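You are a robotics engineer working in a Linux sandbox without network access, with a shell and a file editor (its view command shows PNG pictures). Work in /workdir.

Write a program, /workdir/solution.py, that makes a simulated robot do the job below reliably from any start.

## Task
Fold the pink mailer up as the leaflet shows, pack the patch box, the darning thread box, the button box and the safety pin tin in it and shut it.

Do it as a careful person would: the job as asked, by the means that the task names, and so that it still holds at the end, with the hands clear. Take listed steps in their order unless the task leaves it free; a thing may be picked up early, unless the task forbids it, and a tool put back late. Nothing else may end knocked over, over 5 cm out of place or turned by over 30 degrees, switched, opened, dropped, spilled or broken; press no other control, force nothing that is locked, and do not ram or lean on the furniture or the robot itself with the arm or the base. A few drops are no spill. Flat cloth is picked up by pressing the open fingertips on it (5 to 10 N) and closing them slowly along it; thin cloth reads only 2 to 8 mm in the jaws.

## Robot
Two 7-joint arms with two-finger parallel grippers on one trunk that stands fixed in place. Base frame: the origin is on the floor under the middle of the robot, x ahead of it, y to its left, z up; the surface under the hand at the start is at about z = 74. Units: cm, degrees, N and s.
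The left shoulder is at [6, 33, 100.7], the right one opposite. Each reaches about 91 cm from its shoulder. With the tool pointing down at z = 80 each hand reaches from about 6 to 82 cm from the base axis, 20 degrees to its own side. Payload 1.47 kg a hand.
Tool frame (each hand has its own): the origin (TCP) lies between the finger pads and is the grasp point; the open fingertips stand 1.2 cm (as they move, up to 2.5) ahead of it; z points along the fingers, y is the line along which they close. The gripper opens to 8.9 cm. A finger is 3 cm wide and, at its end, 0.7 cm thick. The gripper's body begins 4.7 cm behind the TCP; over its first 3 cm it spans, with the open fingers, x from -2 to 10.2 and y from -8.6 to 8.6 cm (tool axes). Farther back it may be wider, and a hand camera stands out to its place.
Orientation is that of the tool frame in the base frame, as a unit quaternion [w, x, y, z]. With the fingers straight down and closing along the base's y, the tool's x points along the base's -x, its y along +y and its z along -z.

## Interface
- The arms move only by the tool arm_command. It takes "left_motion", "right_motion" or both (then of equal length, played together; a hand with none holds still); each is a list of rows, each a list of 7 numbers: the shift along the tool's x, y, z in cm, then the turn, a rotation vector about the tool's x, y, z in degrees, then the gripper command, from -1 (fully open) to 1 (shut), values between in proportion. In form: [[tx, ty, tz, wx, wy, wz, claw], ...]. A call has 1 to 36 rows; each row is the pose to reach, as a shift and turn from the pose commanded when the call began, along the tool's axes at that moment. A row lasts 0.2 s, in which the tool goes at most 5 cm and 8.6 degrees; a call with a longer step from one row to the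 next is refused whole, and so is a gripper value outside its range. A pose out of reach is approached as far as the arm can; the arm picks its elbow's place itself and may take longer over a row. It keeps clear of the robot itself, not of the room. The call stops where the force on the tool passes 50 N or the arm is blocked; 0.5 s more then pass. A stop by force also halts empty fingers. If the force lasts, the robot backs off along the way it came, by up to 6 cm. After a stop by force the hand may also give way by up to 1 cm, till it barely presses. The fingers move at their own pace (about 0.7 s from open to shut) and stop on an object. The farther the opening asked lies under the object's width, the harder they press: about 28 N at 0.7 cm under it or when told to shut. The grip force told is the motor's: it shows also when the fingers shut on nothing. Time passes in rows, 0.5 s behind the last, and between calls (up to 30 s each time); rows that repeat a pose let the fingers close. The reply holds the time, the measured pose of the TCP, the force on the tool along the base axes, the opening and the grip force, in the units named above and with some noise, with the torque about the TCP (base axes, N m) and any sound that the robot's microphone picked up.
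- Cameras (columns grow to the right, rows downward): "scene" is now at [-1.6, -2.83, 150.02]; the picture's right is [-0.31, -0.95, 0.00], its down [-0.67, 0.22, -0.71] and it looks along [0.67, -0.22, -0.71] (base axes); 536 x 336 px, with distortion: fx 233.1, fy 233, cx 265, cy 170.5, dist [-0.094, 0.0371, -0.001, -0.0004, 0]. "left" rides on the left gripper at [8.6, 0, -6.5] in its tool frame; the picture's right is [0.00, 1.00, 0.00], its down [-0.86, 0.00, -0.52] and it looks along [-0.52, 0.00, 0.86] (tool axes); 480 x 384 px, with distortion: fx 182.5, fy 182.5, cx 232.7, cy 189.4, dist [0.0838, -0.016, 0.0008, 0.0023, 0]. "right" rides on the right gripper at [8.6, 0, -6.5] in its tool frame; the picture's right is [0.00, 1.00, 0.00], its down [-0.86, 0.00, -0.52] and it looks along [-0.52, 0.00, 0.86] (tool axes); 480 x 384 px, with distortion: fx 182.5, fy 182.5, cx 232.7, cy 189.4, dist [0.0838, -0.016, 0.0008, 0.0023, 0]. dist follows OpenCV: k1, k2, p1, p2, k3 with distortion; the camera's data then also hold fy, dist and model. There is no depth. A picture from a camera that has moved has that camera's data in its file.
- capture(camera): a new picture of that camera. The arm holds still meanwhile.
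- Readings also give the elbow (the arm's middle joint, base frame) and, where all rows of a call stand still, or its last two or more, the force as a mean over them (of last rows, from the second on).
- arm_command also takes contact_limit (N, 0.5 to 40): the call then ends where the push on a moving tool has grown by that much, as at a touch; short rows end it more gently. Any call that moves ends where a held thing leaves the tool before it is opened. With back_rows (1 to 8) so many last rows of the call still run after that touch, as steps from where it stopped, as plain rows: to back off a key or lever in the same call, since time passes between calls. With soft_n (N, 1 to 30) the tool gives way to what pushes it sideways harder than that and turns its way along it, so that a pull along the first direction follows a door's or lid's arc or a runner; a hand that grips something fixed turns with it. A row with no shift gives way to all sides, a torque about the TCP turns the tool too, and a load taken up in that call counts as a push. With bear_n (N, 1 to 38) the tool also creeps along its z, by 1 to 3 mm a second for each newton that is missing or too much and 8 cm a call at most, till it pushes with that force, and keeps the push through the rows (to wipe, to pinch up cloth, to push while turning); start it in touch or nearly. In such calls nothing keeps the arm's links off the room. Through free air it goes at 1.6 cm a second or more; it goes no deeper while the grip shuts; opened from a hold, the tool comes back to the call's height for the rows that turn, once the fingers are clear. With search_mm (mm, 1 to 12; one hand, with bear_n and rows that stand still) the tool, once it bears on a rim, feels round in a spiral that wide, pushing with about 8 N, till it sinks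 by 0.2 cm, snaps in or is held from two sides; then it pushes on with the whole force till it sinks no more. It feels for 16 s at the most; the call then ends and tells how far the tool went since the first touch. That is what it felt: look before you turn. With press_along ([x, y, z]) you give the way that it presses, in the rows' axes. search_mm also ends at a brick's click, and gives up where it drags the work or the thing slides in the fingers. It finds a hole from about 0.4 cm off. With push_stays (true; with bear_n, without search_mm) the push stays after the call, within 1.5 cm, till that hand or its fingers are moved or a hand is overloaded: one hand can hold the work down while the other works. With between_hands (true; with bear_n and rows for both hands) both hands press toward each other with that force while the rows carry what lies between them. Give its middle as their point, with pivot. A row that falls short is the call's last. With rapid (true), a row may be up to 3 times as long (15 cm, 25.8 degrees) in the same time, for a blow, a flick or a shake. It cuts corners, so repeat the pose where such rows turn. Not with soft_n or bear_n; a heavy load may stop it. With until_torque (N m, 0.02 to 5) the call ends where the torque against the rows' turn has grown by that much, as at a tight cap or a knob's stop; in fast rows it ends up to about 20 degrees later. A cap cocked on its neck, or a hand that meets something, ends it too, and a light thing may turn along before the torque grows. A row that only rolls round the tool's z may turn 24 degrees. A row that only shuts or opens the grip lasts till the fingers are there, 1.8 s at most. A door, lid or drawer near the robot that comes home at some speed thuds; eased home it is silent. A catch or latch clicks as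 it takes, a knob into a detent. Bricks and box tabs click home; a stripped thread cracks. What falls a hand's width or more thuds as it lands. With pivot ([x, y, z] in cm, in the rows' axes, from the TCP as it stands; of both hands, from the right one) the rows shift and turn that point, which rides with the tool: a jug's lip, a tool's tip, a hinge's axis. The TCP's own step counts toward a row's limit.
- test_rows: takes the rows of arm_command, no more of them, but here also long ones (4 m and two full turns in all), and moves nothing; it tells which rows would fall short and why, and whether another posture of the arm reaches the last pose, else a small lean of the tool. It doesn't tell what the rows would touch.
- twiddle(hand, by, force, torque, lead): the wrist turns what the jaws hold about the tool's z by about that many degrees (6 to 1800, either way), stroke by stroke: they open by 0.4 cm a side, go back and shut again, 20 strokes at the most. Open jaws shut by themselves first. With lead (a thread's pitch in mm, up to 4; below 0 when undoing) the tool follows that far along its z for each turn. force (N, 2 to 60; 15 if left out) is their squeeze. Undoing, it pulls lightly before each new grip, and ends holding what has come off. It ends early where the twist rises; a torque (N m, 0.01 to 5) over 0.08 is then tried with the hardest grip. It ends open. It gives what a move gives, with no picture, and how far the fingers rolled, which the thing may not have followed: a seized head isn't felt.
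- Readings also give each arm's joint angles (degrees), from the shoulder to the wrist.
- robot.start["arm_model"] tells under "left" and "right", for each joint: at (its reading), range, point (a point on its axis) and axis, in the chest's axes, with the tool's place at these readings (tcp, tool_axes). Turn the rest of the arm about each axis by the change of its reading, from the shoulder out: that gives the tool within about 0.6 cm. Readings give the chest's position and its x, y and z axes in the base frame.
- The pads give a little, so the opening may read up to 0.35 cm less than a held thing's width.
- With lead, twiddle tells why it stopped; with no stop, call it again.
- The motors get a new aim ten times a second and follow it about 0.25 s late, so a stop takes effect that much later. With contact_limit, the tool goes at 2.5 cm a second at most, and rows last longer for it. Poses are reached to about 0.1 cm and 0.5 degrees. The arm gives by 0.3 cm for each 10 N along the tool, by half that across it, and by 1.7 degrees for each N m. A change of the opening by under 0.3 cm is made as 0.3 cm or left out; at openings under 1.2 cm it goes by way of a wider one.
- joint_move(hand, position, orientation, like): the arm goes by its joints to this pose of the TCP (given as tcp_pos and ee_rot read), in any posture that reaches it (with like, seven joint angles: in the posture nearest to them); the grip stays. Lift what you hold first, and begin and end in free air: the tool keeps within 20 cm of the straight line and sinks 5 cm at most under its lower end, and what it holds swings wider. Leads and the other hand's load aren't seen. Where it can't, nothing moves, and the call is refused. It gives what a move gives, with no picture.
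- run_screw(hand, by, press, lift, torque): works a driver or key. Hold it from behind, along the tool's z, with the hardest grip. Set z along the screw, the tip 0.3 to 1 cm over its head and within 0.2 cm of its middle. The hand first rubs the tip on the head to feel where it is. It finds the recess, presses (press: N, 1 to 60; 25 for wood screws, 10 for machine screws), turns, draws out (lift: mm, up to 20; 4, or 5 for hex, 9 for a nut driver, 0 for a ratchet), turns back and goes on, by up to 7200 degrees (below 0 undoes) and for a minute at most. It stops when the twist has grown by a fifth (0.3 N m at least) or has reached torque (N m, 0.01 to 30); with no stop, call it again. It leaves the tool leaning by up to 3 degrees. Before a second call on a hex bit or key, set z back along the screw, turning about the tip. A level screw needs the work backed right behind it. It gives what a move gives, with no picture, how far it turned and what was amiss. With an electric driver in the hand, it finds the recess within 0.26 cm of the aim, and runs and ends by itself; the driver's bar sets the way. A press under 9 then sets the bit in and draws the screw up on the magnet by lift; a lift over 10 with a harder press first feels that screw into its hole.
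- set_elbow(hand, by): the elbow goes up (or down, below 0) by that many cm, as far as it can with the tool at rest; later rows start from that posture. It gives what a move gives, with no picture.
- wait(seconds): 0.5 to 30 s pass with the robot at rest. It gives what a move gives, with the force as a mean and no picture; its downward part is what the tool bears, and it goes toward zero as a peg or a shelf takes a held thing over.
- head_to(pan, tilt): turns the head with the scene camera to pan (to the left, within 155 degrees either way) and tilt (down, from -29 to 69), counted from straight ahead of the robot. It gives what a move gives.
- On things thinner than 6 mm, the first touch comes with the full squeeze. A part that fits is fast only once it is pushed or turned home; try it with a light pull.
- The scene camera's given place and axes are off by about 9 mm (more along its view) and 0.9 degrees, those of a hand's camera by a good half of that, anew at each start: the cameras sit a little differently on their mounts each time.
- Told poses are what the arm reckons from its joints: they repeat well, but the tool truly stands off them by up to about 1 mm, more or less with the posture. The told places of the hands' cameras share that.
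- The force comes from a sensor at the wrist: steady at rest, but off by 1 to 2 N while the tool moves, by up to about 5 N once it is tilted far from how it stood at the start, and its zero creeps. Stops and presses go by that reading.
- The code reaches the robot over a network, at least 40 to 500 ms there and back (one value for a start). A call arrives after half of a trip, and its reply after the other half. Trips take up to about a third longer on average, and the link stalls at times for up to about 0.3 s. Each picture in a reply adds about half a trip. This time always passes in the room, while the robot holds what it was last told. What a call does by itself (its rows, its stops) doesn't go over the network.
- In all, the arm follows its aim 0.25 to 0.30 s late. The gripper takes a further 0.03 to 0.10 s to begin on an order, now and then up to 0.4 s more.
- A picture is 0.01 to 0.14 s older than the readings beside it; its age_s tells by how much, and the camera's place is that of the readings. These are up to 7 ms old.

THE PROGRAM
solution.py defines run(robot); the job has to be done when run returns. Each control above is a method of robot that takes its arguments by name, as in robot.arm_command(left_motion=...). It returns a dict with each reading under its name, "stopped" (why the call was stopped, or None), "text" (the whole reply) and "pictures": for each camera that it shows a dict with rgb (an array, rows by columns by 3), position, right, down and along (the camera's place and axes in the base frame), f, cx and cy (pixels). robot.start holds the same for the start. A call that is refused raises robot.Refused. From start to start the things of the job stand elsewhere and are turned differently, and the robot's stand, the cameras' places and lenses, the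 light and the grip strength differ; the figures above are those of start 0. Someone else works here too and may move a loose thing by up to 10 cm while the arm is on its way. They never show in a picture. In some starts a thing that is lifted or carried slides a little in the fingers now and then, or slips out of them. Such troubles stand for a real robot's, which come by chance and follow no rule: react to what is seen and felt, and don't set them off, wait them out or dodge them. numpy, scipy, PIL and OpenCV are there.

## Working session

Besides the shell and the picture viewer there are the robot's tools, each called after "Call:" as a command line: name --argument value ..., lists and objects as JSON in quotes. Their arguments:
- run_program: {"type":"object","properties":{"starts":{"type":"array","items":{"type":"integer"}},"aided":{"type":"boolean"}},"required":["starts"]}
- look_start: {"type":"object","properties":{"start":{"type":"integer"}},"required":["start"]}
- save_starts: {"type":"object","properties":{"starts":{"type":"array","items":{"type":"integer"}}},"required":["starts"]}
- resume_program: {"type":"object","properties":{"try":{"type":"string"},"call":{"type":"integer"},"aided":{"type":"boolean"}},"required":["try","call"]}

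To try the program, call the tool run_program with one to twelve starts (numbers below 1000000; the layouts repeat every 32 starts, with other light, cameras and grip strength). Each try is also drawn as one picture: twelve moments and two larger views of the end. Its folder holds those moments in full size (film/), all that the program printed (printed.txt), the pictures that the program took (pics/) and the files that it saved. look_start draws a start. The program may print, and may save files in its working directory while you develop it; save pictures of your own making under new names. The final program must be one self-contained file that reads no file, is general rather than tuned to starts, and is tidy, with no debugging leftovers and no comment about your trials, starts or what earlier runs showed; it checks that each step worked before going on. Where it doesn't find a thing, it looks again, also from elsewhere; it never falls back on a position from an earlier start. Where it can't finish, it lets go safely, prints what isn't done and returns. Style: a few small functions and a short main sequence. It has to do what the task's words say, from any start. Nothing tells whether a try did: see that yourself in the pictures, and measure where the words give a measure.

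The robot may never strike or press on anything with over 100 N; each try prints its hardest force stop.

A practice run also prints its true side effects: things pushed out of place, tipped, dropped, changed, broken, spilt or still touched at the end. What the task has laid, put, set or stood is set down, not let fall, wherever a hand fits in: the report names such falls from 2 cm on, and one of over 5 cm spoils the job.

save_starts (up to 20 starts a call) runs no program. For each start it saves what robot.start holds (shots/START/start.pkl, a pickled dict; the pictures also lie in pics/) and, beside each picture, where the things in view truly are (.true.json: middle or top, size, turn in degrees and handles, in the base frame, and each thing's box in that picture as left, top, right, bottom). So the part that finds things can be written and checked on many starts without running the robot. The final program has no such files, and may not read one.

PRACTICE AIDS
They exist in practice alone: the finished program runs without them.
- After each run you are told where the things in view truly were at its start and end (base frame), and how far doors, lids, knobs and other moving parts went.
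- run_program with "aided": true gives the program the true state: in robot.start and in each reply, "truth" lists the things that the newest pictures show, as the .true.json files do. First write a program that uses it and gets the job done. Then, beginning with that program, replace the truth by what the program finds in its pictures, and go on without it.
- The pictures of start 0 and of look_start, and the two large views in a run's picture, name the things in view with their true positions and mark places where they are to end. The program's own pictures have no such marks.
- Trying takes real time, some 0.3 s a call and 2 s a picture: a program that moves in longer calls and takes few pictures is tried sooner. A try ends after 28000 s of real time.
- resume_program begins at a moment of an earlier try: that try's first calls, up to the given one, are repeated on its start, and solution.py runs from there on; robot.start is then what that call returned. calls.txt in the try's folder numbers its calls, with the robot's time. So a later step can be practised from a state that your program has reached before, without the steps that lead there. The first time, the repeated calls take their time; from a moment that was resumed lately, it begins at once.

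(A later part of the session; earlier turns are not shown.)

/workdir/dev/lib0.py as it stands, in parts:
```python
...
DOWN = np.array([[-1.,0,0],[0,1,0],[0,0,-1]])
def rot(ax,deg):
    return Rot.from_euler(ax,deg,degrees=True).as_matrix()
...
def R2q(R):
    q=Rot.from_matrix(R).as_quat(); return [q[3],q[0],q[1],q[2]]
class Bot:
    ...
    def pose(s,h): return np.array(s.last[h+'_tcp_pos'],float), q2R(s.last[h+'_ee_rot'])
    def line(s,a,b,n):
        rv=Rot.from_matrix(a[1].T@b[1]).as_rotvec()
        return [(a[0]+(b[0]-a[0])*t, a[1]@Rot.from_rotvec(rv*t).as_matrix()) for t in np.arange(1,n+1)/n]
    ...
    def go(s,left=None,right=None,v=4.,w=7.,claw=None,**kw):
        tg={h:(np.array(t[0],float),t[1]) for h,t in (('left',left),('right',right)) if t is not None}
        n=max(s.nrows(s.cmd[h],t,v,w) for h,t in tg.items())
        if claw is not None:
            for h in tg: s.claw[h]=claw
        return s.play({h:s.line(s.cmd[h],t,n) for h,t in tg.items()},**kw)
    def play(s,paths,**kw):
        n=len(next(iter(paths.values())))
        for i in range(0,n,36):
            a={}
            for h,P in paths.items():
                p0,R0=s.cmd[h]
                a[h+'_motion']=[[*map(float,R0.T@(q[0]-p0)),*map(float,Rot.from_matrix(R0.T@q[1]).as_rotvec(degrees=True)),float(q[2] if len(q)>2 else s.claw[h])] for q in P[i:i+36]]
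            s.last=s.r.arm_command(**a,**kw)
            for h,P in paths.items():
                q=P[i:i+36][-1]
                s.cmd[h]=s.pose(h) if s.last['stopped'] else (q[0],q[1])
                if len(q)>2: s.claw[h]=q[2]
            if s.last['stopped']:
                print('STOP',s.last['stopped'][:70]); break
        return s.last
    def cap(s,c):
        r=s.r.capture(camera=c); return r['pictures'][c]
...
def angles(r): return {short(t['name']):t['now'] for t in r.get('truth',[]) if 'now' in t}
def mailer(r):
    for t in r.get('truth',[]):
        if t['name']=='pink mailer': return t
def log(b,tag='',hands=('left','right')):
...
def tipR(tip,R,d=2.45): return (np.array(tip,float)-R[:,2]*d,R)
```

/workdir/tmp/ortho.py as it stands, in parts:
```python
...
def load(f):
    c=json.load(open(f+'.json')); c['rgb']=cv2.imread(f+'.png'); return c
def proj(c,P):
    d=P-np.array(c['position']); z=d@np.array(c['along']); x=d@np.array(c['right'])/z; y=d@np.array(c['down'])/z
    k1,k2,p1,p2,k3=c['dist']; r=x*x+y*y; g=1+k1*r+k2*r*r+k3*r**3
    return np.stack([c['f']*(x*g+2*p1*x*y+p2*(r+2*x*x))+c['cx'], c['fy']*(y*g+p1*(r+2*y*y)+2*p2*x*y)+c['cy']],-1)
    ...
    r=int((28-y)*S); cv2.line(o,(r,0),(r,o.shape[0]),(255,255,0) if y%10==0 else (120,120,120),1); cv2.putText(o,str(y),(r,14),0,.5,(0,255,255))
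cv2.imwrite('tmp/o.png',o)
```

```bash
cd /workdir; P=runs/012_start31/pics; ls $P | grep png; python3 - <<'E'
import json,glob,numpy as np,cv2
exec(open('tmp/ortho.py').read().split('S=30')[0])
fs=sorted(glob.glob('runs/012_start31/pics/*left.png'))[1:]
S=26; outs=[]
for f in fs:
    c=load(f[:-4])
    Z,X=np.meshgrid(np.arange(24,-4,-1/S),np.arange(-12,12,1/S),indexing='ij')
    P=np.stack([X+45,X*0-4,Z+90],-1); uv=proj(c,P).astype('f4')
    o=cv2.remap(c['rgb'],uv[...,0],uv[...,1],cv2.INTER_CUBIC); o=(255*(o/255.)**.6).astype('u1')
    for z in range(-2,24,2):
        r=int((24-z)*S); cv2.line(o,(0,r),(o.shape[1],r),(0,200,200),1); cv2.putText(o,str(z),(2,r-2),0,.45,(0,255,255))
    for x in range(-10,12,2):
        r=int((x+12)*S); cv2.line(o,(r,0),(r,o.shape[0]),(0,200,200),1); cv2.putText(o,str(x),(r,14),0,.45,(0,255,255))
    outs.append(o)
print(c['position'],c['along'])
outs.append(outs[0]*0)
cv2.imwrite('tmp/o.png',np.vstack([np.hstack(outs[:3]),np.hstack(outs[3:6])]))
E
```

```text
000_left.png
000_right.png
000_scene.png
039_left.png
044_left.png
049_left.png
054_left.png
059_left.png
[50.89, 21.9, 95.95] [0.0047, -1.0, 0.0]
```

View /workdir/tmp/o.png

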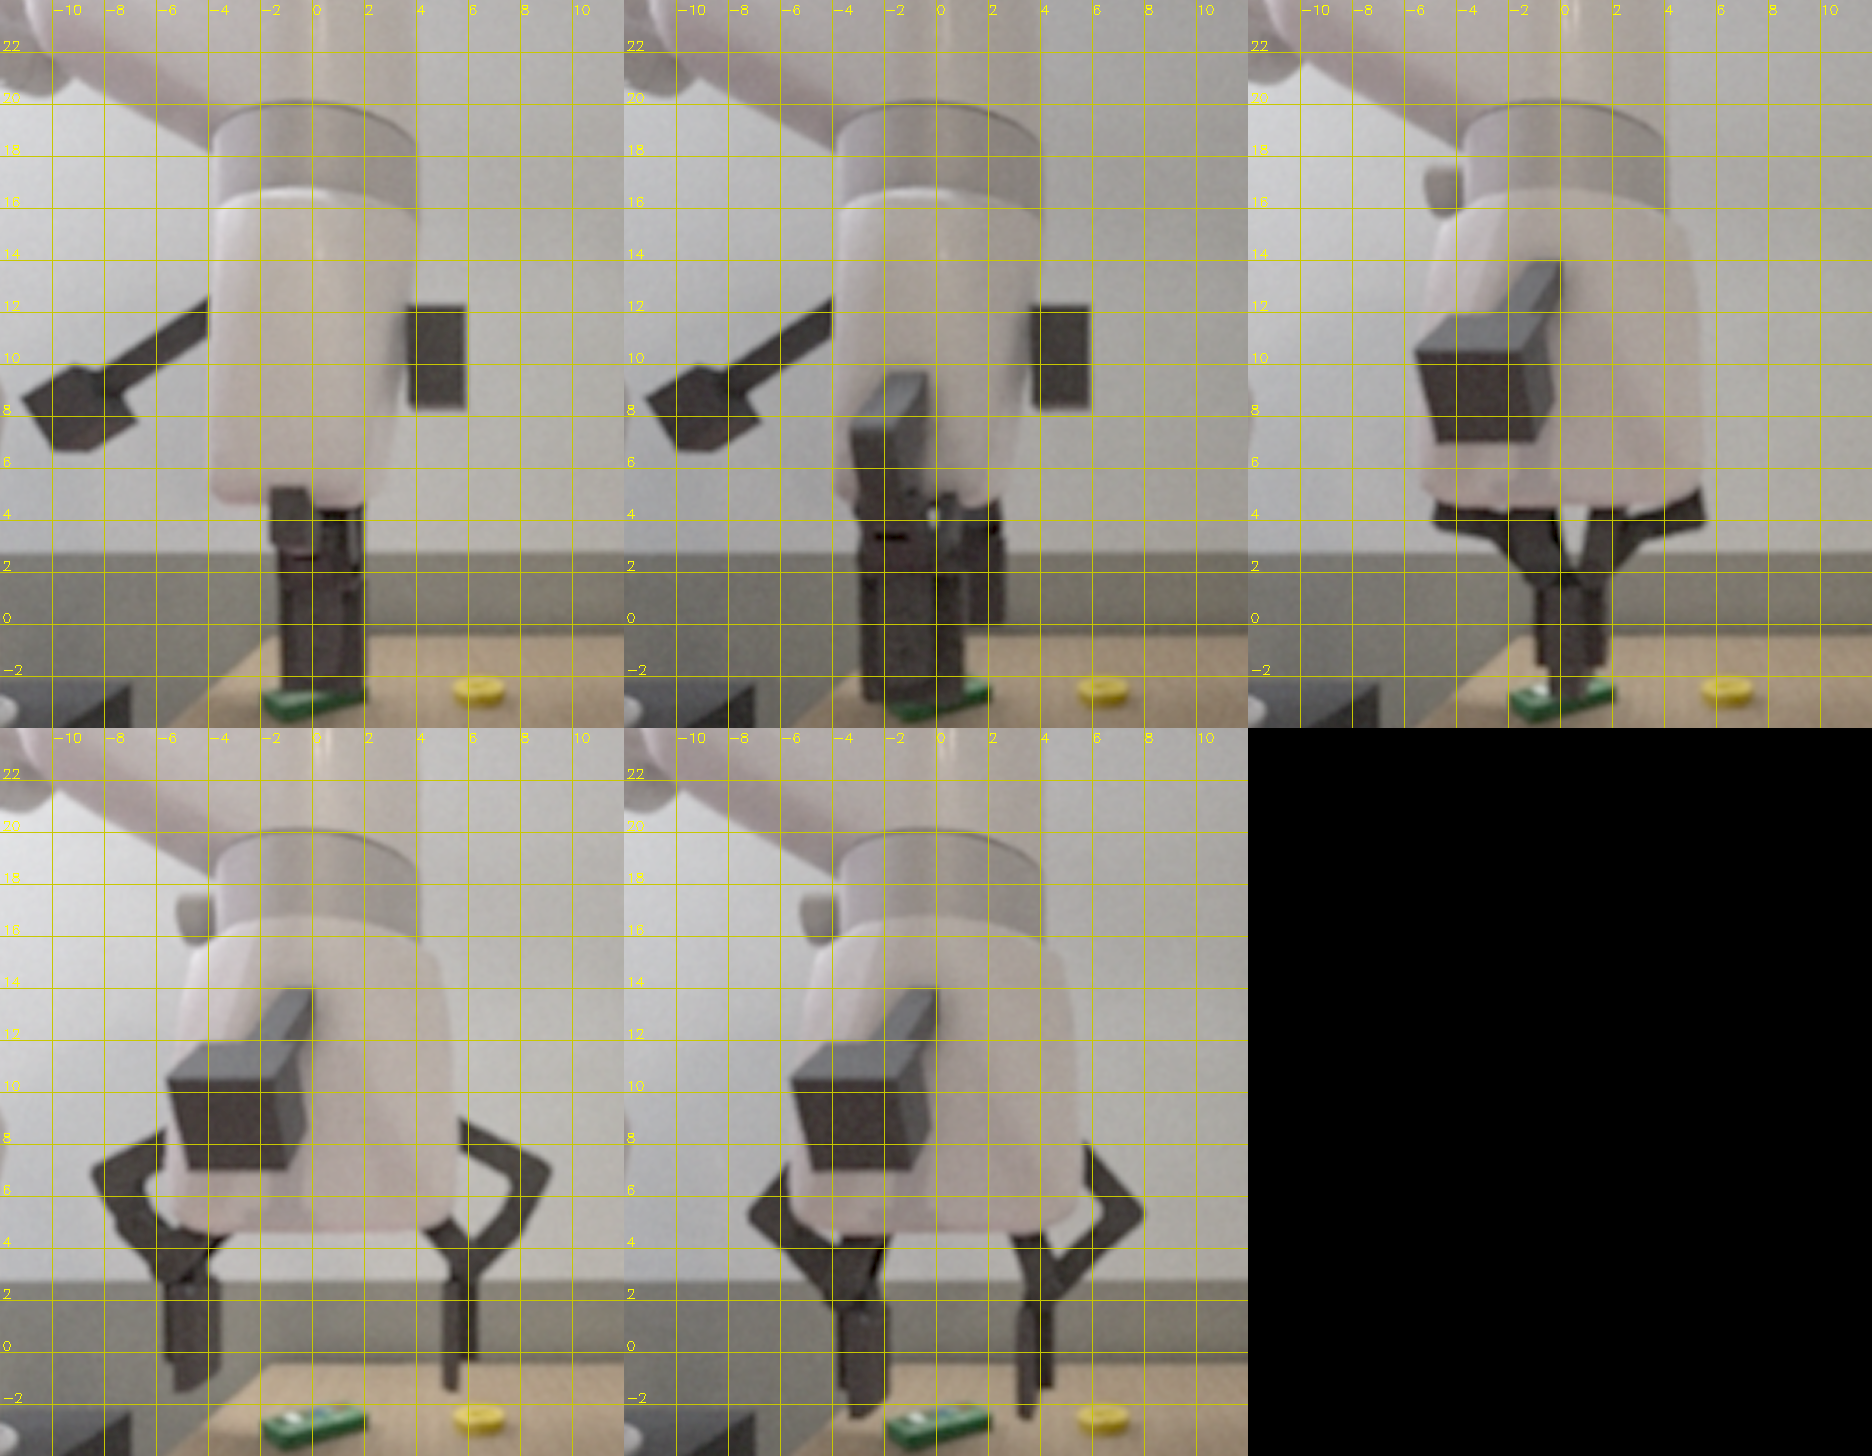

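```bash
cd /workdir; cat > dev/e3.py <<'E'
def run(robot):
    b=Bot(robot); M=np.array([41.8,-5,74.])
    off=np.array([-1.5,0,2.43])
    def at(x,z,lean=0):
        R=rot('y',-lean)@DOWN
        return (M+[x,-3,z]-R@off,R)
    Rh=rot('y',50)@rot('z',-90)@DOWN
    b.go(right=tipR(M+[-3,-3,3],Rh),left=at(-13.6,1),claw=1)
    b.go(right=tipR(M+[-3,-3,-.3],Rh),v=.2); log(b,'press')
    def meas(a):
        F=np.array(b.last['left_contact_force']); p=np.array(b.last['left_tcp_pos'])+b.pose('left')[1]@off-mailer(b.last)['centre']-[-5.13,0,0]
        print(a,F,'tq %.1f'%(-(p[2]*F[0]-p[0]*F[2])),angles(b.last).get('fW'),mailer(b.last)['centre'],mailer(b.last)['tilt'])
    for pre in (.6,.9,1.3):
        b.go(left=at(-14,1)); b.go(left=at(-13.6,-.05),v=.3); b.go(left=at(-12.8+pre,-.05),v=.2); meas('pre')
        r=7.67-pre
        P=[at(-5.13-7.67*np.cos(t)+pre*np.cos(t),7.67*np.sin(t)-pre*np.sin(t)) for t in np.radians([2,5,9,14,20,26,32,38,44,50])]
        b.play({'left':P}); meas('up')
        p,R=b.cmd['left']; b.go(left=(p+[-5,0,2],R),v=1); meas('rel')
        if angles(b.last)['fW']>8: break
    cur=angles(b.last)['fW']
    if cur<8: return
    def pt(a):
        t=np.radians(a); r=6.; o=.15
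        lean=np.interp(a,[0,40,90,140],[35,35,10,0])
        return at(-5.13-r*np.cos(t)-o*np.sin(t),.15+r*np.sin(t)-o*np.cos(t),lean)
    cur=14
    b.go(left=at(-16,2.5,0));b.go(left=at(-16,2,35)); b.go(left=pt(cur),v=.5)
    for a in [20,30,45,60,50,40,30,45,60,75,90,80,70,60,50,40,70,90,105,120,110,100,90,70,50,90,120,135,120,110,90,70,50]:
        n=int(np.ceil(abs(a-cur)/4)); b.play({'left':[pt(q) for q in np.linspace(cur,a,n+1)[1:]]+[pt(a)]*4}); cur=a
        if b.last['stopped']: break
        meas(a)
    for i in range(3):
        b.last=robot.wait(seconds=10); log(b,'rel',[])
E
cat dev/lib0.py dev/e3.py > solution.py
```

```text
(no output)
```

Call:
run_program --starts '[31]' --aided true

```text
start 31: the program ran to its end; ended at 37 s after 17 calls; force stops 2, the hardest at 50 N; side effects: kit mailer is still touched; picture: runs/013_start31/film.png
truly, at the start (base frame, cm): pink mailer middle [41.8, -5.0, 74.1], turned -90.0 degrees; patch box middle [51.7, 33.8, 74.8], turned 12.0 degrees; pink mailer inside top [42.2, -5.0, 74.3], turned -90.0 degrees; darning thread box middle [36.4, -39.7, 74.8], turned -40.0 degrees; button box middle [39.1, 30.8, 74.8], turned 74.0 degrees; safety pin tin middle [51.3, -40.8, 74.8], turned -148.0 degrees; pink mailer left inner wall middle [41.8, 16.5, 74.1], turned to 0.0 degrees (shut 90.0, open 0.0); pink mailer right inner wall middle [41.8, -26.5, 74.1], turned to 0.0 degrees (shut 90.0, open 0.0); pink mailer left wall top middle [41.8, 12.4, 74.1], turned to 0.0 degrees (shut 90.0, open 0.0); pink mailer right wall top middle [41.8, -22.4, 74.1], turned to 0.0 degrees (shut 90.0, open 0.0); pink mailer left back ear middle [50.6, 6.3, 74.1], turned to 0.0 degrees (shut 90.0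, open 0.0); pink mailer right outer wall middle [41.8, -18.2, 74.1], turned to -0.0 degrees (shut 90.0, open 0.0); pink mailer left outer wall middle [41.8, 8.2, 74.1], turned to -0.0 degrees (shut 90.0, open 0.0); pink mailer right back ear middle [50.7, -16.3, 74.1], turned to 0.0 degrees (shut 90.0, open 0.0); pink mailer left lid wing middle [59.5, 6.1, 74.1], turned to 0.0 degrees (shut 90.0, open 0.0); pink mailer right lid wing middle [59.5, -16.0, 74.1], turned to 0.0 degrees (shut 90.0, open 0.0)
truly, at the end (base frame, cm): pink mailer middle [43.3, -4.9, 74.2], turned -90.0 degrees; patch box middle [51.7, 33.8, 74.8], turned 12.0 degrees; pink mailer inside top [43.7, -4.9, 74.3], turned -90.0 degrees; darning thread box middle [36.4, -39.7, 74.8], turned -40.0 degrees; button box middle [39.1, 30.8, 74.8], turned 74.0 degrees; safety pin tin middle [51.3, -40.8, 74.8], turned -148.0 degrees; pink mailer front wall middle [34.3, -4.9, 74.2], turned to 0.2 degrees (shut 90.0, open 0.0); pink mailer right outer wall middle [43.3, -18.1, 74.2], turned to 0.0 degrees (shut 90.0, open 0.0); pink mailer right front ear middle [34.4, -16.2, 74.2], turned to 0.4 degrees (shut 90.0, open 0.0); pink mailer back wall middle [52.3, -4.9, 74.2], turned to -0.0 degrees (shut 90.0, open 0.0); pink mailer right back ear middle [52.1, -16.2, 74.2], turned to 0.0 degrees (shut 90.0, open 0.0); pink mailer right wall top middle [43.3, -22.3, 74.2], turned to 0.0 degrees (shut 90.0, open 0.0); pink mailer left front ear middle [34.4, 6.3, 74.2], turned to 0.1 degrees (shut 90.0, open 0.0); pink mailer left outer wall middle [43.2, 8.3, 74.2], turned to -0.0 degrees (shut 90.0, open 0.0); pink mailer left back ear middle [52.1, 6.4, 74.2], turned to 0.0 degrees (shut 90.0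, open 0.0); pink mailer right inner wall middle [43.3, -26.4, 74.2], turned to -0.0 degrees (shut 90.0, open 0.0)
truly, parts that move: pink mailer left inner wall turns from 90 (shut) to 0 (open) degrees: 0 at the start, 0 to 0 on the way, 0 at the end; pink mailer right inner wall turns from 90 (shut) to 0 (open) degrees: 0 at the start, 0 to 0 on the way, -0 at the end; pink mailer left wall top turns from 90 (shut) to 0 (open) degrees: 0 at the start, 0 to 0 on the way, 0 at the end; pink mailer right wall top turns from 90 (shut) to 0 (open) degrees: 0 at the start, 0 to 0 on the way, 0 at the end; pink mailer left back ear turns from 90 (shut) to 0 (open) degrees: 0 at the start, 0 to 0 on the way, 0 at the end; pink mailer right outer wall turns from 90 (shut) to 0 (open) degrees: -0 at the start, -0 to -0 on the way, 0 at the end; pink mailer left outer wall turns from 90 (shut) to 0 (open) degrees: -0 at the start, -0 to 0.1 on the way, -0 at the end; pink mailer right back ear turns from 90 (shut) to 0 (open) degrees: 0 at the start, 0 to 0 on the way, 0 at the end
press    L[26.65 -8.   77.38] F[-0.1  0.4 -0.1] R[40.71 -8.03 76.36] F[-8.2 -4.5 29.4]  M[41.8, -5.0, 74.1] -90.0 0
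pre [-8.   1.3  3.4] tq -27.2 0.0 [41.9, -5.0, 74.1] 0
up [-6.9 -0.7 -1.6] tq 25.2 15.3 [42.0, -4.9, 74.1] 0
rel [ 0.4  0.  -0.1] tq -0.3 0.6 [42.0, -4.9, 74.1] 0
STOP stopped in row 2 (left hand): the force on the tool passed its limit a
pre [-4.   0.6  4.5] tq -35.3 0.3 [42.5, -4.9, 74.2] 0
up [ 0.1 -0.1  0.1] tq -1.0 1.7 [42.8, -4.9, 74.1] 0
rel [ 0.  -0.1  0. ] tq -0.0 1.7 [42.8, -4.9, 74.1] 0
STOP stopped in row 2 (left hand): the force on the tool passed its limit a
pre [-2.3  0.1  3.3] tq -26.0 0.0 [43.2, -4.9, 74.2] 0
up [ 0.2  0.1 -0.3] tq 1.6 0.2 [43.3, -4.9, 74.2] 0
rel [ 0.  -0.1 -0.2] tq 1.8 0.2 [43.3, -4.9, 74.2] 0
```

```bash
cd /workdir; python3 - <<'E'
s=open('dev/lib0.py').read()
s=s.replace("""            if s.last['stopped']:
""","""            extra=s.last['text'].split('head pan, tilt')[-1].split('\\n')[1:]
            if extra: print('TEXT',' | '.join(extra)[:400])
            for h in paths:
                e=np.linalg.norm(s.pose(h)[0]-s.cmd[h][0])
                if e>1.3: print('SHORT',h,e,s.last[h+'_joint angles'],s.last['text'][-300:]); s.cmd[h]=s.pose(h)
            if s.last['stopped']:
""").replace("print('STOP',s.last['stopped'][:70]); break","break")
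open('dev/lib0.py','w').write(s)
s=open('dev/e3.py').read()
s=s.replace("b.play({'left':P}); meas('up')","b.play({'left':P}); meas('up'); print(b.last['text']); b.cap('scene'); return")
open('tmp/e3b.py','w').write(s)
E
cat dev/lib0.py tmp/e3b.py > solution.py
```

```text
(no output)
```

Call:
run_program --starts '[31]' --aided true

```text
start 31: the program ran to its end; ended at 16 s after 7 calls; force stops 0; side effects: kit mailer front is still touched; kit mailer is still touched; picture: runs/014_start31/film.png
truly, at the start (base frame, cm): pink mailer middle [41.8, -5.0, 74.1], turned -90.0 degrees; patch box middle [51.7, 33.8, 74.8], turned 12.0 degrees; pink mailer inside top [42.2, -5.0, 74.3], turned -90.0 degrees; darning thread box middle [36.4, -39.7, 74.8], turned -40.0 degrees; button box middle [39.1, 30.8, 74.8], turned 74.0 degrees; safety pin tin middle [51.3, -40.8, 74.8], turned -148.0 degrees; pink mailer left inner wall middle [41.8, 16.5, 74.1], turned to 0.0 degrees (shut 90.0, open 0.0); pink mailer right inner wall middle [41.8, -26.5, 74.1], turned to 0.0 degrees (shut 90.0, open 0.0); pink mailer left wall top middle [41.8, 12.4, 74.1], turned to 0.0 degrees (shut 90.0, open 0.0); pink mailer right wall top middle [41.8, -22.4, 74.1], turned to 0.0 degrees (shut 90.0, open 0.0); pink mailer left back ear middle [50.6, 6.3, 74.1], turned to 0.0 degrees (shut 90.0, open 0.0); pink mailer right outer wall middle [41.8, -18.2, 74.1], turned to -0.0 degrees (shut 90.0, open 0.0); pink mailer left outer wall middle [41.8, 8.2, 74.1], turned to -0.0 degrees (shut 90.0, open 0.0); pink mailer right back ear middle [50.7, -16.3, 74.1], turned to 0.0 degrees (shut 90.0, open 0.0); pink mailer left lid wing middle [59.5, 6.1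, 74.1], turned to 0.0 degrees (shut 90.0, open 0.0); pink mailer right lid wing middle [59.5, -16.0, 74.1], turned to 0.0 degrees (shut 90.0, open 0.0)
truly, at the end (base frame, cm): pink mailer middle [42.0, -4.9, 74.1], turned -90.0 degrees; patch box middle [51.7, 33.8, 74.8], turned 12.0 degrees; pink mailer inside top [42.4, -4.9, 74.3], turned -90.0 degrees; darning thread box middle [36.4, -39.7, 74.8], turned -40.0 degrees; button box middle [39.1, 30.8, 74.8], turned 74.0 degrees; safety pin tin middle [51.3, -40.8, 74.8], turned -148.0 degrees; pink mailer front wall middle [33.2, -4.9, 75.1], turned to 15.1 degrees (shut 90.0, open 0.0); pink mailer right front ear middle [33.3, -16.2, 75.1], turned to 0.0 degrees (shut 90.0, open 0.0); pink mailer right outer wall middle [42.0, -18.1, 74.2], turned to 0.1 degrees (shut 90.0, open 0.0); pink mailer back wall middle [51.0, -4.9, 74.1], turned to 0.0 degrees (shut 90.0, open 0.0); pink mailer right back ear middle [50.8, -16.2, 74.1], turned to 0.0 degrees (shut 90.0, open 0.0); pink mailer right wall top middle [42.0, -22.3, 74.2], turned to 0.0 degrees (shut 90.0, open 0.0); pink mailer left front ear middle [33.3, 6.4, 75.1], turned to 0.0 degrees (shut 90.0, open 0.0); pink mailer left outer wall middle [42.0, 8.3, 74.2], turned to 0.0 degrees (shut 90.0, open 0.0); pink mailer left back ear middle [50.9, 6.3, 74.2], turned to 0.0 degrees (shut 90.0, open 0.0); pink mailer right inner wall middle [42.0, -26.4, 74.2], turned to -0.0 degrees (shut 90.0, open 0.0)
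truly, parts that move: pink mailer left inner wall turns from 90 (shut) to 0 (open) degrees: 0 at the start, 0 to 0 on the way, 0 at the end; pink mailer right inner wall turns from 90 (shut) to 0 (open) degrees: 0 at the start, 0 to 0 on the way, -0 at the end; pink mailer left wall top turns from 90 (shut) to 0 (open) degrees: 0 at the start, 0 to 0 on the way, 0 at the end; pink mailer right wall top turns from 90 (shut) to 0 (open) degrees: 0 at the start, 0 to 0 on the way, 0 at the end; pink mailer left back ear turns from 90 (shut) to 0 (open) degrees: 0 at the start, 0 to 0 on the way, 0 at the end; pink mailer right outer wall turns from 90 (shut) to 0 (open) degrees: -0 at the start, -0 to 0.1 on the way, 0.1 at the end; pink mailer left outer wall turns from 90 (shut) to 0 (open) degrees: -0 at the start, -0 to -0 on the way, 0 at the end; pink mailer right back ear turns from 90 (shut) to 0 (open) degrees: 0 at the start, 0 to 0 on the way, 0 at the end
press    L[26.65 -8.02 77.41] F[0.1 0.2 0.2] R[40.71 -8.06 76.35] F[-8.1 -5.  29.6]  M[41.8, -5.0, 74.1] -90.0 0
pre [-7.7  0.   2.4] tq -19.4 0.0 [41.9, -4.9, 74.1] 0
SHORT left 4.3436923032522 [35.9, 18.7, 25.5, 129.0, -13.1, 35.2, -109.3] ht_joint angles: [55.9, 57.2, -43.0, 86.6, 44.2, 104.9, -91.0]
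right_elbow: [23.89, -12.89, 113.28]
left joints allow a turn about the tool's z of: [10.0, -320.0]
chest position: [-0.05, -0.0, 100.69]
chest axes: [[1.0, 0.0, 0.0006], [0.0, 1.0, 0.0], [-0.0006, 0.0, 1.0]]
head pan, tilt: [-2.4, 58.0]
up [-6.9 -0.8 -1.6] tq 25.0 15.1 [42.0, -4.9, 74.1] 0
clock: 15.1
left_tcp_pos: [27.93, -7.96, 78.44]
left_ee_rot: [-0.004, 0.004, 1.0, 0.001]
left_contact_force: [-6.9, -0.8, -1.6]
left_torque: [0.0, 0.18, 0.0]
left_width: 0.0
left_gripper_force: 14.9
left_joint angles: [35.9, 18.7, 25.5, 129.0, -13.1, 35.2, -109.3]
left_elbow: [15.9, 23.0, 126.88]
left hand out of reach, approached as far as the arm can: row 6 (row 6: the arm would meet the other arm; short by 0.9 cm and 0.0 degrees)
right_tcp_pos: [40.89, -7.96, 76.35]
right_ee_rot: [-0.301, 0.639, 0.641, -0.3]
right_contact_force: [-3.6, -3.1, 27.5]
right_torque: [-0.02, 0.22, -0.06]
right_width: 0.0
right_gripper_force: 16.4
right_joint angles: [55.9, 57.2, -43.0, 86.6, 44.2, 104.9, -91.0]
right_elbow: [23.89, -12.89, 113.28]
left joints allow a turn about the tool's z of: [10.0, -320.0]
chest position: [-0.05, -0.0, 100.69]
chest axes: [[1.0, 0.0, 0.0006], [0.0, 1.0, 0.0], [-0.0006, 0.0, 1.0]]
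head pan, tilt: [-2.4, 58.0]
```

```bash
cd /workdir; cat >> dev/lib0.py <<'E'
class Arm:
    def __init__(s,m,chest=(0,0,100.7)):
        s.q0=np.array(m['at']); s.lim=np.array(m['range']); s.P=np.array(m['point'])+chest; s.A=np.array(m['axis']); s.A/=np.linalg.norm(s.A,axis=1)[:,None]
        s.tcp=np.array(m['tcp'])+chest; s.R=Rot.from_matrix(np.array(m['tool_axes']).T).as_matrix()
    def fk(s,q):
        Rs=Rot.from_rotvec(s.A*np.radians(np.asarray(q)-s.q0)[:,None]).as_matrix()
        R=np.eye(3); t=np.zeros(3); P=[];A=[]
        for i in range(7):
            P.append(R@s.P[i]+t); A.append(R@s.A[i])
            t=t+R@(s.P[i]-Rs[i]@s.P[i]); R=R@Rs[i]
        return R@s.tcp+t,R@s.R,np.array(P),np.array(A)
    def ik(s,pose,q,pref=None,it=80):
        q=np.array(q,float)
        for i in range(it):
            p,R,P,A=s.fk(q)
            e=np.r_[(pose[0]-p)/30,Rot.from_matrix(pose[1]@R.T).as_rotvec()]
            J=np.vstack([np.cross(A,p-P).T/30,A.T]); Ji=J.T@np.linalg.inv(J@J.T+1e-4*np.eye(6))
            d=Ji@e
            if pref is not None and i<it-10: d+=(np.eye(7)-Ji@J)@np.radians(pref-q)*.3
            d*=min(1,.4/max(abs(d).max(),1e-9)); q=np.clip(q+np.degrees(d),s.lim[:,0]+2,s.lim[:,1]-2)
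            if abs(d).max()<1e-4: break
        return q,np.linalg.norm(e)*30
def jmove(b,h,pose,like=None):
    kw={} if like is None else {'like':[float(x) for x in like]}
    b.last=b.r.joint_move(hand=h,position=[float(x) for x in pose[0]],orientation=[float(x) for x in R2q(pose[1])],**kw)
    b.cmd[h]=(np.array(pose[0],float),pose[1]); print('jm',h,b.last[h+'_joint angles'],b.last['stopped'] or '',np.linalg.norm(b.pose(h)[0]-pose[0]).round(2))
def mframe(r):
    m=mailer(r); return np.array([*m['centre'][:2],74.]),rot('z',m['yaw']+90)
E
python3 - <<'E'
s=open('dev/lib0.py').read()
s=s.replace("print('SHORT',h,e,s.last[h+'_joint angles'],s.last['text'][-300:])","print('SHORT',h,round(e,1),s.last[h+'_joint angles'],[l for l in s.last['text'].split('\\n') if 'reach' in l])")
open('dev/lib0.py','w').write(s)
E
cat > dev/e3.py <<'E'
def run(robot):
    b=Bot(robot); M,Q=mframe(b.last)
    off=np.array([-1.5,0,2.43])
    def at(x,z,lean=0):
        R=Q@rot('y',-lean)@DOWN
        return (M+Q@[x,-3,z]-R@off,R)
    Rh=Q@rot('y',50)@rot('z',-90)@DOWN
    jmove(b,'left',at(-14,12))
    b.go(right=tipR(M+Q@[-3,-3,3],Rh),left=at(-13.6,1),claw=1)
    b.go(right=tipR(M+Q@[-3,-3,-.3],Rh),v=.2); log(b,'press')
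    def meas(a):
        F=Q.T@b.last['left_contact_force']; p=Q.T@(np.array(b.last['left_tcp_pos'])+b.pose('left')[1]@off-mailer(b.last)['centre'])-[-5.13,0,0]
        print(a,F,'tq %.1f'%(-(p[2]*F[0]-p[0]*F[2])),angles(b.last).get('fW'),mailer(b.last)['centre'],mailer(b.last)['tilt'])
    for pre in (.6,.9,1.3):
        b.go(left=at(-14,1)); b.go(left=at(-13.6,-.05),v=.3); b.go(left=at(-12.8+pre,-.05),v=.2); meas('pre')
        r=7.67-pre
        P=[at(-5.13-7.67*np.cos(t)+pre*np.cos(t),7.67*np.sin(t)-pre*np.sin(t)) for t in np.radians([2,5,9,14,20,26,32,38,44,50])]
        b.play({'left':P}); meas('up')
        p,R=b.cmd['left']; b.go(left=(p+Q@[-5,0,2],R),v=1); meas('rel')
        if angles(b.last)['fW']>8: break
    cur=angles(b.last)['fW']
    if cur<8: return
    def pt(a):
        t=np.radians(a); r=6.; o=.15
        lean=np.interp(a,[0,40,90,140],[35,35,10,0])
        return at(-5.13-r*np.cos(t)-o*np.sin(t),.15+r*np.sin(t)-o*np.cos(t),lean)
    cur=20
    b.go(left=at(-16,4.5,0));b.go(left=at(-16,4,30)); b.go(left=at(-13,2,20)); b.go(left=pt(cur),v=.5)
    for a in [30,45,60,50,40,30,45,60,75,90,80,70,60,50,40,70,90,105,120,110,100,90,70,50,90,120,135,120,110,90,70,50]:
        n=int(np.ceil(abs(a-cur)/4)); b.play({'left':[pt(q) for q in np.linspace(cur,a,n+1)[1:]]+[pt(a)]*4}); cur=a
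        if b.last['stopped']: break
        meas(a)
    for i in range(3):
        b.last=robot.wait(seconds=10); log(b,'rel',[])
E
cat dev/lib0.py dev/e3.py > solution.py; python3 - <<'E'
exec(open('dev/lib0.py').read())
d=pickle.load(open('shots/0/start.pkl','rb')); a=Arm(d['arm_model']['left']); 
print(a.fk([35.9, 18.7, 25.5, 129.0, -13.1, 35.2, -109.3])[:3]); a=Arm(d['arm_model']['right']); print(a.fk([55.9, 57.2, -43.0, 86.6, 44.2, 104.9, -91.0])[:3])
E
```

```text
(array([27.96, -7.92, 78.38]), array([[-1.  ,  0.01, -0.01],
       [ 0.01,  1.  ,  0.  ],
       [ 0.01,  0.  , -1.  ]]), array([[  6.  ,  33.  , 100.7 ],
       [  6.  ,  33.  , 100.7 ],
       [ 13.61,  27.49, 128.45],
       [ 15.93,  23.03, 126.94],
       [ 25.75,  -0.82, 103.11],
       [ 25.75,  -0.82, 103.11],
       [ 28.11,  -7.97,  93.35]]))
(array([40.89, -7.98, 76.32]), array([[-0.  ,  0.64, -0.77],
       [ 1.  ,  0.  ,  0.  ],
       [ 0.01, -0.77, -0.64]]), array([[  6.  , -33.  , 100.7 ],
       [  6.  , -33.  , 100.7 ],
       [ 19.81, -12.61, 116.57],
       [ 23.94, -12.89, 113.35],
       [ 55.08,  -7.92,  97.89],
       [ 55.08,  -7.92,  97.89],
       [ 52.44,  -8.01,  85.86]]))
```

Call:
run_program --starts '[26]' --aided true

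```text
start 26: the program ran to its end; ended at 43 s after 18 calls; force stops 0; side effects: kit mailer is still touched; picture: runs/015_start26/film.png
truly, at the start (base frame, cm): pink mailer middle [51.8, 16.8, 74.1], turned -148.0 degrees; patch box middle [54.8, 40.2, 74.8], turned -117.0 degrees; pink mailer inside top [52.0, 16.4, 74.3], turned -148.0 degrees; darning thread box middle [46.1, -29.1, 74.8], turned 55.0 degrees; button box middle [41.2, 49.2, 74.8], turned -132.0 degrees; safety pin tin middle [57.7, -25.0, 74.8], turned -22.0 degrees; pink mailer right lid wing middle [51.8, -4.1, 74.1], turned to 0.0 degrees (shut 90.0, open 0.0); pink mailer right back ear middle [46.9, 3.3, 74.1], turned to 0.0 degrees (shut 90.0, open 0.0); pink mailer right inner wall middle [33.6, 5.4, 74.1], turned to 0.0 degrees (shut 90.0, open 0.0); pink mailer right wall top middle [37.1, 7.6, 74.1], turned to 0.0 degrees (shut 90.0, open 0.0); pink mailer lid middle [61.2, 1.6, 74.1], turned to -0.0 degrees (shut 90.0, open 0.0); pink mailer tuck flap middle [65.7, -5.6, 74.1], turned to -0.0 degrees (shut 90.0, open 0.0); pink mailer right outer wall middle [40.6, 9.8, 74.1], turned to -0.0 degrees (shut 90.0, open 0.0); pink mailer right front ear middle [37.6, 18.3, 74.1], turned to -0.0 degrees (shut 90.0, open 0.0); pink mailer back wall middle [56.6, 9.1, 74.1], turned to -0.0 degrees (shut 90.0, open 0.0); pink mailer front wall middle [47.1, 24.4, 74.1], turned to 0.0 degrees (shut 90.0, open 0.0)
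truly, at the end (base frame, cm): pink mailer middle [52.5, 16.5, 74.1], turned -147.0 degrees; patch box middle [54.8, 40.2, 74.8], turned -117.0 degrees; pink mailer inside top [52.7, 16.2, 74.3], turned -147.0 degrees; darning thread box middle [46.1, -29.1, 74.8], turned 55.0 degrees; button box middle [41.2, 49.2, 74.8], turned -132.0 degrees; safety pin tin middle [57.7, -25.0, 74.8], turned -22.0 degrees; pink mailer front wall middle [47.6, 24.0, 74.3], turned to 2.9 degrees (shut 90.0, open 0.0); pink mailer right outer wall middle [41.4, 9.3, 74.2], turned to 0.1 degrees (shut 90.0, open 0.0); pink mailer back wall middle [57.4, 8.9, 74.1], turned to -0.0 degrees (shut 90.0, open 0.0); pink mailer right front ear middle [38.2, 17.7, 74.3], turned to 0.1 degrees (shut 90.0, open 0.0); pink mailer right back ear middle [47.9, 2.9, 74.2], turned to 0.3 degrees (shut 90.0, open 0.0); pink mailer right wall top middle [37.9, 7.0, 74.2], turned to -0.0 degrees (shut 90.0, open 0.0); pink mailer left front ear middle [57.1, 30.1, 74.3], turned to 0.1 degrees (shut 90.0, open 0.0); pink mailer left outer wall middle [63.5, 23.7, 74.2], turned to 0.1 degrees (shut 90.0, open 0.0); pink mailer left back ear middle [66.8, 15.3, 74.2], turned to 0.1 degrees (shut 90.0, open 0.0); pink mailer right inner wall middle [34.5, 4.7, 74.2], turned to -0.0 degrees (shut 90.0, open 0.0)
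truly, parts that move: pink mailer right lid wing turns from 90 (shut) to 0 (open) degrees: 0 at the start, 0 to 0 on the way, 0 at the end; pink mailer right back ear turns from 90 (shut) to 0 (open) degrees: 0 at the start, 0 to 0.3 on the way, 0.3 at the end; pink mailer right inner wall turns from 90 (shut) to 0 (open) degrees: 0 at the start, 0 to 0 on the way, -0 at the end; pink mailer right wall top turns from 90 (shut) to 0 (open) degrees: 0 at the start, 0 to 0 on the way, -0 at the end; pink mailer lid turns from 90 (shut) to 0 (open) degrees: -0 at the start, -0 to -0 on the way, -0 at the end; pink mailer tuck flap turns from 90 (shut) to 0 (open) degrees: -0 at the start, -0 to -0 on the way, -0 at the end; pink mailer right outer wall turns from 90 (shut) to 0 (open) degrees: -0 at the start, -0 to 0.2 on the way, 0.1 at the end; pink mailer right front ear turns from 90 (shut) to 0 (open) degrees: -0 at the start, -0 to 0.1 on the way, 0.1 at the end
jm left [-74.9, -63.4, 71.2, 142.4, 59.2, 79.7, 82.9]  0.07
press    L[41.21 27.98 77.39] F[-0.2  0.   0. ] R[48.87 16.29 76.34] F[-3.9 -4.5 15. ]  M[51.9, 16.9, 74.1] -148.0 0
pre [-9.88  0.04  3.9 ] tq -30.1 0.0 [51.9, 16.9, 74.1] 0
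up [-0.03  0.14 -0.2 ] tq 1.1 0.0 [52.1, 16.8, 74.1] 0
rel [-0.28 -0.06 -0.2 ] tq 4.0 0.0 [52.1, 16.8, 74.1] 0
pre [-12.    -2.41   6.  ] tq -45.9 0.0 [52.1, 16.8, 74.1] 0
up [ 0.03 -0.14 -0.2 ] tq 0.8 0.2 [52.3, 16.7, 74.1] 0
rel [-0.08  0.05 -0.1 ] tq 1.6 0.2 [52.3, 16.7, 74.1] 0
pre [-14.02  -0.55   5.9 ] tq -45.3 0.2 [52.3, 16.7, 74.1] 0
up [-0.05 -0.08 -0.1 ] tq 0.7 2.9 [52.5, 16.5, 74.1] 0
rel [-0.07 -0.31 -0.2 ] tq 2.5 2.9 [52.5, 16.5, 74.1] 0
```

```bash
cd /workdir; cat >> dev/lib0.py <<'E'
def ztip(w):
    a=np.arccos((w/2-.9)/5.5)-np.radians(49.85)
    return 1.2+3.5465*np.sin(a)+4.2039*(np.cos(a)-1)
def clw(w): return float(np.clip(1-2*w/8.9,-1,1))
E
cat > dev/e4.py <<'E'
def run(robot):
    b=Bot(robot); M,Q=mframe(b.last)
    R0=rot('z',90)@DOWN
    def at(x,z,lean=4.5,yaw=6,roll=0,w=5,ox=1.5):
        R=Q@rot('y',-lean)@rot('z',yaw)@R0@rot('y',roll)
        return (M+Q@[x,-4,z]-R@[ox,w/2,ztip(w)],R,clw(w))
    Rh=Q@rot('y',40)@rot('z',90)@DOWN
    b.go(right=tipR(M+Q@[-3,-3,13],Rh),left=at(-13.6,10),claw=1)
    b.go(left=at(-13.6,2),claw=clw(5));b.go(right=tipR(M+Q@[-3,-3,2],Rh))
    b.go(right=tipR(M+Q@[-3,-3,-.3],Rh),v=.2); log(b,'press')
    def meas(a):
        F=Q.T@b.last['left_contact_force']; T=Q.T@b.last['left_torque']*100; p=Q.T@(np.array(b.last['left_tcp_pos'])-mailer(b.last)['centre'])-[-5.13,0,0]
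        print(a,F,'tq %.1f'%(-(T+np.cross(p,F))[1]),angles(b.last).get('fW'),mailer(b.last)['centre'],mailer(b.last)['tilt'],b.last['left_width'])
    b.go(left=at(-13.6,0),v=.3); meas('table'); b.go(left=at(-12.2,0),v=.2); meas('pre')
    P=[at(-12.2+z*z/15,z) for z in (.3,.6,.95,1.3)]+[at(-12.1,1.3,roll=r) for r in (5,10,15)]+[at(-12.1,1.3,l,6-(l-5)/5,15) for l in (10,15,20,25,30,35)]+[at(x,1.3,35,0,15) for x in np.arange(-11.8,-10.4,.3)]
    b.play({'left':P}); meas('up')
    if angles(b.last)['fW']<8: return
    def pt(a,w=.3,r=4.7):
        t=np.radians(a); o=.15
        return at(-5.13-r*np.cos(t)-o*np.sin(t),.15+r*np.sin(t)-o*np.cos(t),90-a,0,0,w)
    b.go(left=pt(40,5),v=.4,w=3); meas('40')
    b.play({'left':[pt(40,w) for w in np.linspace(5,.3,10)]}); b.go(left=pt(40),claw=1); meas('grip')
    b.go(right=tipR(M+Q@[-1,-3,3],Rh)); b.go(right=tipR(M+Q@[25,-20,20],Rh)); meas('free')
    cur=40
    for a in [45,60,50,40,30,45,60,75,90,80,70,60,50,70,90,105,120,110,100,90,80,70,90,120,135,120,110,100,90,80,70,60,80]:
        n=int(np.ceil(abs(a-cur)/4)); b.play({'left':[pt(q)[:2] for q in np.linspace(cur,a,n+1)[1:]]+[pt(a)[:2]]*4}); cur=a
        if b.last['stopped']: break
        meas(a)
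    b.go(left=b.cmd['left'],claw=-1)
    for i in range(3):
        b.last=robot.wait(seconds=10); log(b,'rel',[])
E
cat dev/lib0.py dev/e4.py > solution.py
```

```text
(no output)
```

Call:
run_program --starts '[26]' --aided true

```text
start 26: the program ran to its end; ended at 17 s after 7 calls; force stops 0; side effects: kit mailer is still touched; picture: runs/016_start26/film.png
truly, at the start (base frame, cm): pink mailer middle [51.8, 16.8, 74.1], turned -148.0 degrees; patch box middle [54.8, 40.2, 74.8], turned -117.0 degrees; pink mailer inside top [52.0, 16.4, 74.3], turned -148.0 degrees; darning thread box middle [46.1, -29.1, 74.8], turned 55.0 degrees; button box middle [41.2, 49.2, 74.8], turned -132.0 degrees; safety pin tin middle [57.7, -25.0, 74.8], turned -22.0 degrees; pink mailer right lid wing middle [51.8, -4.1, 74.1], turned to 0.0 degrees (shut 90.0, open 0.0); pink mailer right back ear middle [46.9, 3.3, 74.1], turned to 0.0 degrees (shut 90.0, open 0.0); pink mailer right inner wall middle [33.6, 5.4, 74.1], turned to 0.0 degrees (shut 90.0, open 0.0); pink mailer right wall top middle [37.1, 7.6, 74.1], turned to 0.0 degrees (shut 90.0, open 0.0); pink mailer lid middle [61.2, 1.6, 74.1], turned to -0.0 degrees (shut 90.0, open 0.0); pink mailer tuck flap middle [65.7, -5.6, 74.1], turned to -0.0 degrees (shut 90.0, open 0.0); pink mailer right outer wall middle [40.6, 9.8, 74.1], turned to -0.0 degrees (shut 90.0, open 0.0); pink mailer right front ear middle [37.6, 18.3, 74.1], turned to -0.0 degrees (shut 90.0, open 0.0); pink mailer back wall middle [56.6, 9.1, 74.1], turned to -0.0 degrees (shut 90.0, open 0.0); pink mailer front wall middle [47.1, 24.4, 74.1], turned to 0.0 degrees (shut 90.0, open 0.0)
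truly, at the end (base frame, cm): pink mailer middle [52.0, 16.7, 74.1], turned -148.0 degrees; patch box middle [54.8, 40.2, 74.8], turned -117.0 degrees; pink mailer inside top [52.3, 16.4, 74.3], turned -148.0 degrees; darning thread box middle [46.1, -29.1, 74.8], turned 55.0 degrees; button box middle [41.2, 49.2, 74.8], turned -132.0 degrees; safety pin tin middle [57.7, -25.0, 74.8], turned -22.0 degrees; pink mailer front wall middle [47.2, 24.3, 74.1], turned to 0.0 degrees (shut 90.0, open 0.0); pink mailer right front ear middle [37.8, 18.2, 74.1], turned to 0.0 degrees (shut 90.0, open 0.0); pink mailer right outer wall middle [40.9, 9.7, 74.2], turned to 0.0 degrees (shut 90.0, open 0.0); pink mailer back wall middle [56.9, 9.1, 74.1], turned to -0.0 degrees (shut 90.0, open 0.0); pink mailer right back ear middle [47.3, 3.2, 74.2], turned to 0.0 degrees (shut 90.0, open 0.0); pink mailer left front ear middle [56.8, 30.2, 74.2], turned to 0.0 degrees (shut 90.0, open 0.0); pink mailer right wall top middle [37.4, 7.4, 74.2], turned to 0.0 degrees (shut 90.0, open 0.0); pink mailer left outer wall middle [63.2, 23.8, 74.2], turned to 0.1 degrees (shut 90.0, open 0.0); pink mailer left back ear middle [66.3, 15.3, 74.2], turned to 0.0 degrees (shut 90.0, open 0.0); pink mailer right inner wall middle [33.9, 5.2, 74.2], turned to 0.0 degrees (shut 90.0, open 0.0)
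truly, parts that move: pink mailer right lid wing turns from 90 (shut) to 0 (open) degrees: 0 at the start, 0 to 0 on the way, 0 at the end; pink mailer right back ear turns from 90 (shut) to 0 (open) degrees: 0 at the start, 0 to 0 on the way, 0 at the end; pink mailer right inner wall turns from 90 (shut) to 0 (open) degrees: 0 at the start, 0 to 0 on the way, 0 at the end; pink mailer right wall top turns from 90 (shut) to 0 (open) degrees: 0 at the start, 0 to 0 on the way, 0 at the end; pink mailer lid turns from 90 (shut) to 0 (open) degrees: -0 at the start, -0 to -0 on the way, -0 at the end; pink mailer tuck flap turns from 90 (shut) to 0 (open) degrees: -0 at the start, -0 to -0 on the way, -0 at the end; pink mailer right outer wall turns from 90 (shut) to 0 (open) degrees: -0 at the start, -0 to -0 on the way, 0 at the end; pink mailer right front ear turns from 90 (shut) to 0 (open) degrees: -0 at the start, -0 to -0 on the way, 0 at the end
press    L[43.87 25.26 78.45] F[ 0.  -0.1  0.1] R[48.66 16.52 76.43] F[-2.  -2.7 11.4]  M[51.9, 16.8, 74.1] -148.0 0
table [-0.18 -0.48  2.4 ] tq -22.7 0.0 [51.9, 16.8, 74.1] 0 4.99
pre [-9.19  0.2   5.6 ] tq -43.8 0.0 [51.9, 16.8, 74.1] 0 5.25
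up [-0.05 -0.08  0.2 ] tq -1.9 0.0 [52.0, 16.7, 74.1] 0 4.96
```

```bash
cd /workdir; cat > dev/e4.py <<'E'
def run(robot):
    b=Bot(robot); M,Q=mframe(b.last)
    R0=rot('z',90)@DOWN
    def at(x,z,lean=4.5,yaw=6,roll=0,w=5,ox=1.5):
        R=Q@rot('y',-lean)@rot('z',yaw)@R0@rot('y',roll)
        return (M+Q@[x,-4,z]-R@[ox,w/2,ztip(w)],R,clw(w))
    Rh=Q@rot('y',40)@rot('z',90)@DOWN
    b.go(right=tipR(M+Q@[-3,-3,13],Rh),left=at(-13.6,10),claw=1)
    b.go(left=at(-13.6,2),claw=clw(5));b.go(right=tipR(M+Q@[-3,-3,2],Rh))
    b.go(right=tipR(M+Q@[-3,-3,-.6],Rh),v=.2); log(b,'press')
    def st():
        F=Q.T@b.last['left_contact_force']; return f"[{angles(b.last).get('fW'):.1f} {F[0]:.1f} {F[2]:.1f}]"
    for yaw,pre,l0 in ((6,.6,4.5),(0,.6,4.5),(6,.35,4.5),(0,.35,4.5),(0,.6,3),(3,.6,3),(15,.6,4.5),(0,.9,4.5)):
        M,Q=mframe(b.last); o=[]
        x0=-12.8+pre
        b.go(left=at(-14,2,l0,yaw));b.go(left=at(-13.4,-.02,l0,yaw),v=.4); o.append(st()); b.go(left=at(x0,-.02,l0,yaw),v=.2); o.append(st())
        for P in ([at(x0,z,l0,yaw) for z in (.15,.3)],[at(x0+z*z/15,z,l0,yaw) for z in (.5,.7)],[at(x0+z*z/15,z,l0,yaw) for z in (.9,1.1,1.3)],[at(x0+.1,1.3,l0,yaw,r) for r in (5,10,15)],[at(x0+.1,1.3,l,yaw*(35-l)/30,15) for l in (10,15,20)],[at(x0+.1,1.3,l,yaw*(35-l)/30,15) for l in (25,30,35)],[at(x,1.3,35,0,15) for x in np.arange(-11.8,-11,.3)]):
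            b.play({'left':P}); o.append(st())
            if angles(b.last)['fW']<.5 and len(o)>3: break
        print(yaw,pre,l0,' '.join(o))
        p,R=b.cmd['left']; b.go(left=(p+Q@[-3,0,1],R),v=1)
E
cat dev/lib0.py dev/e4.py > solution.py
```

```text
(no output)
```

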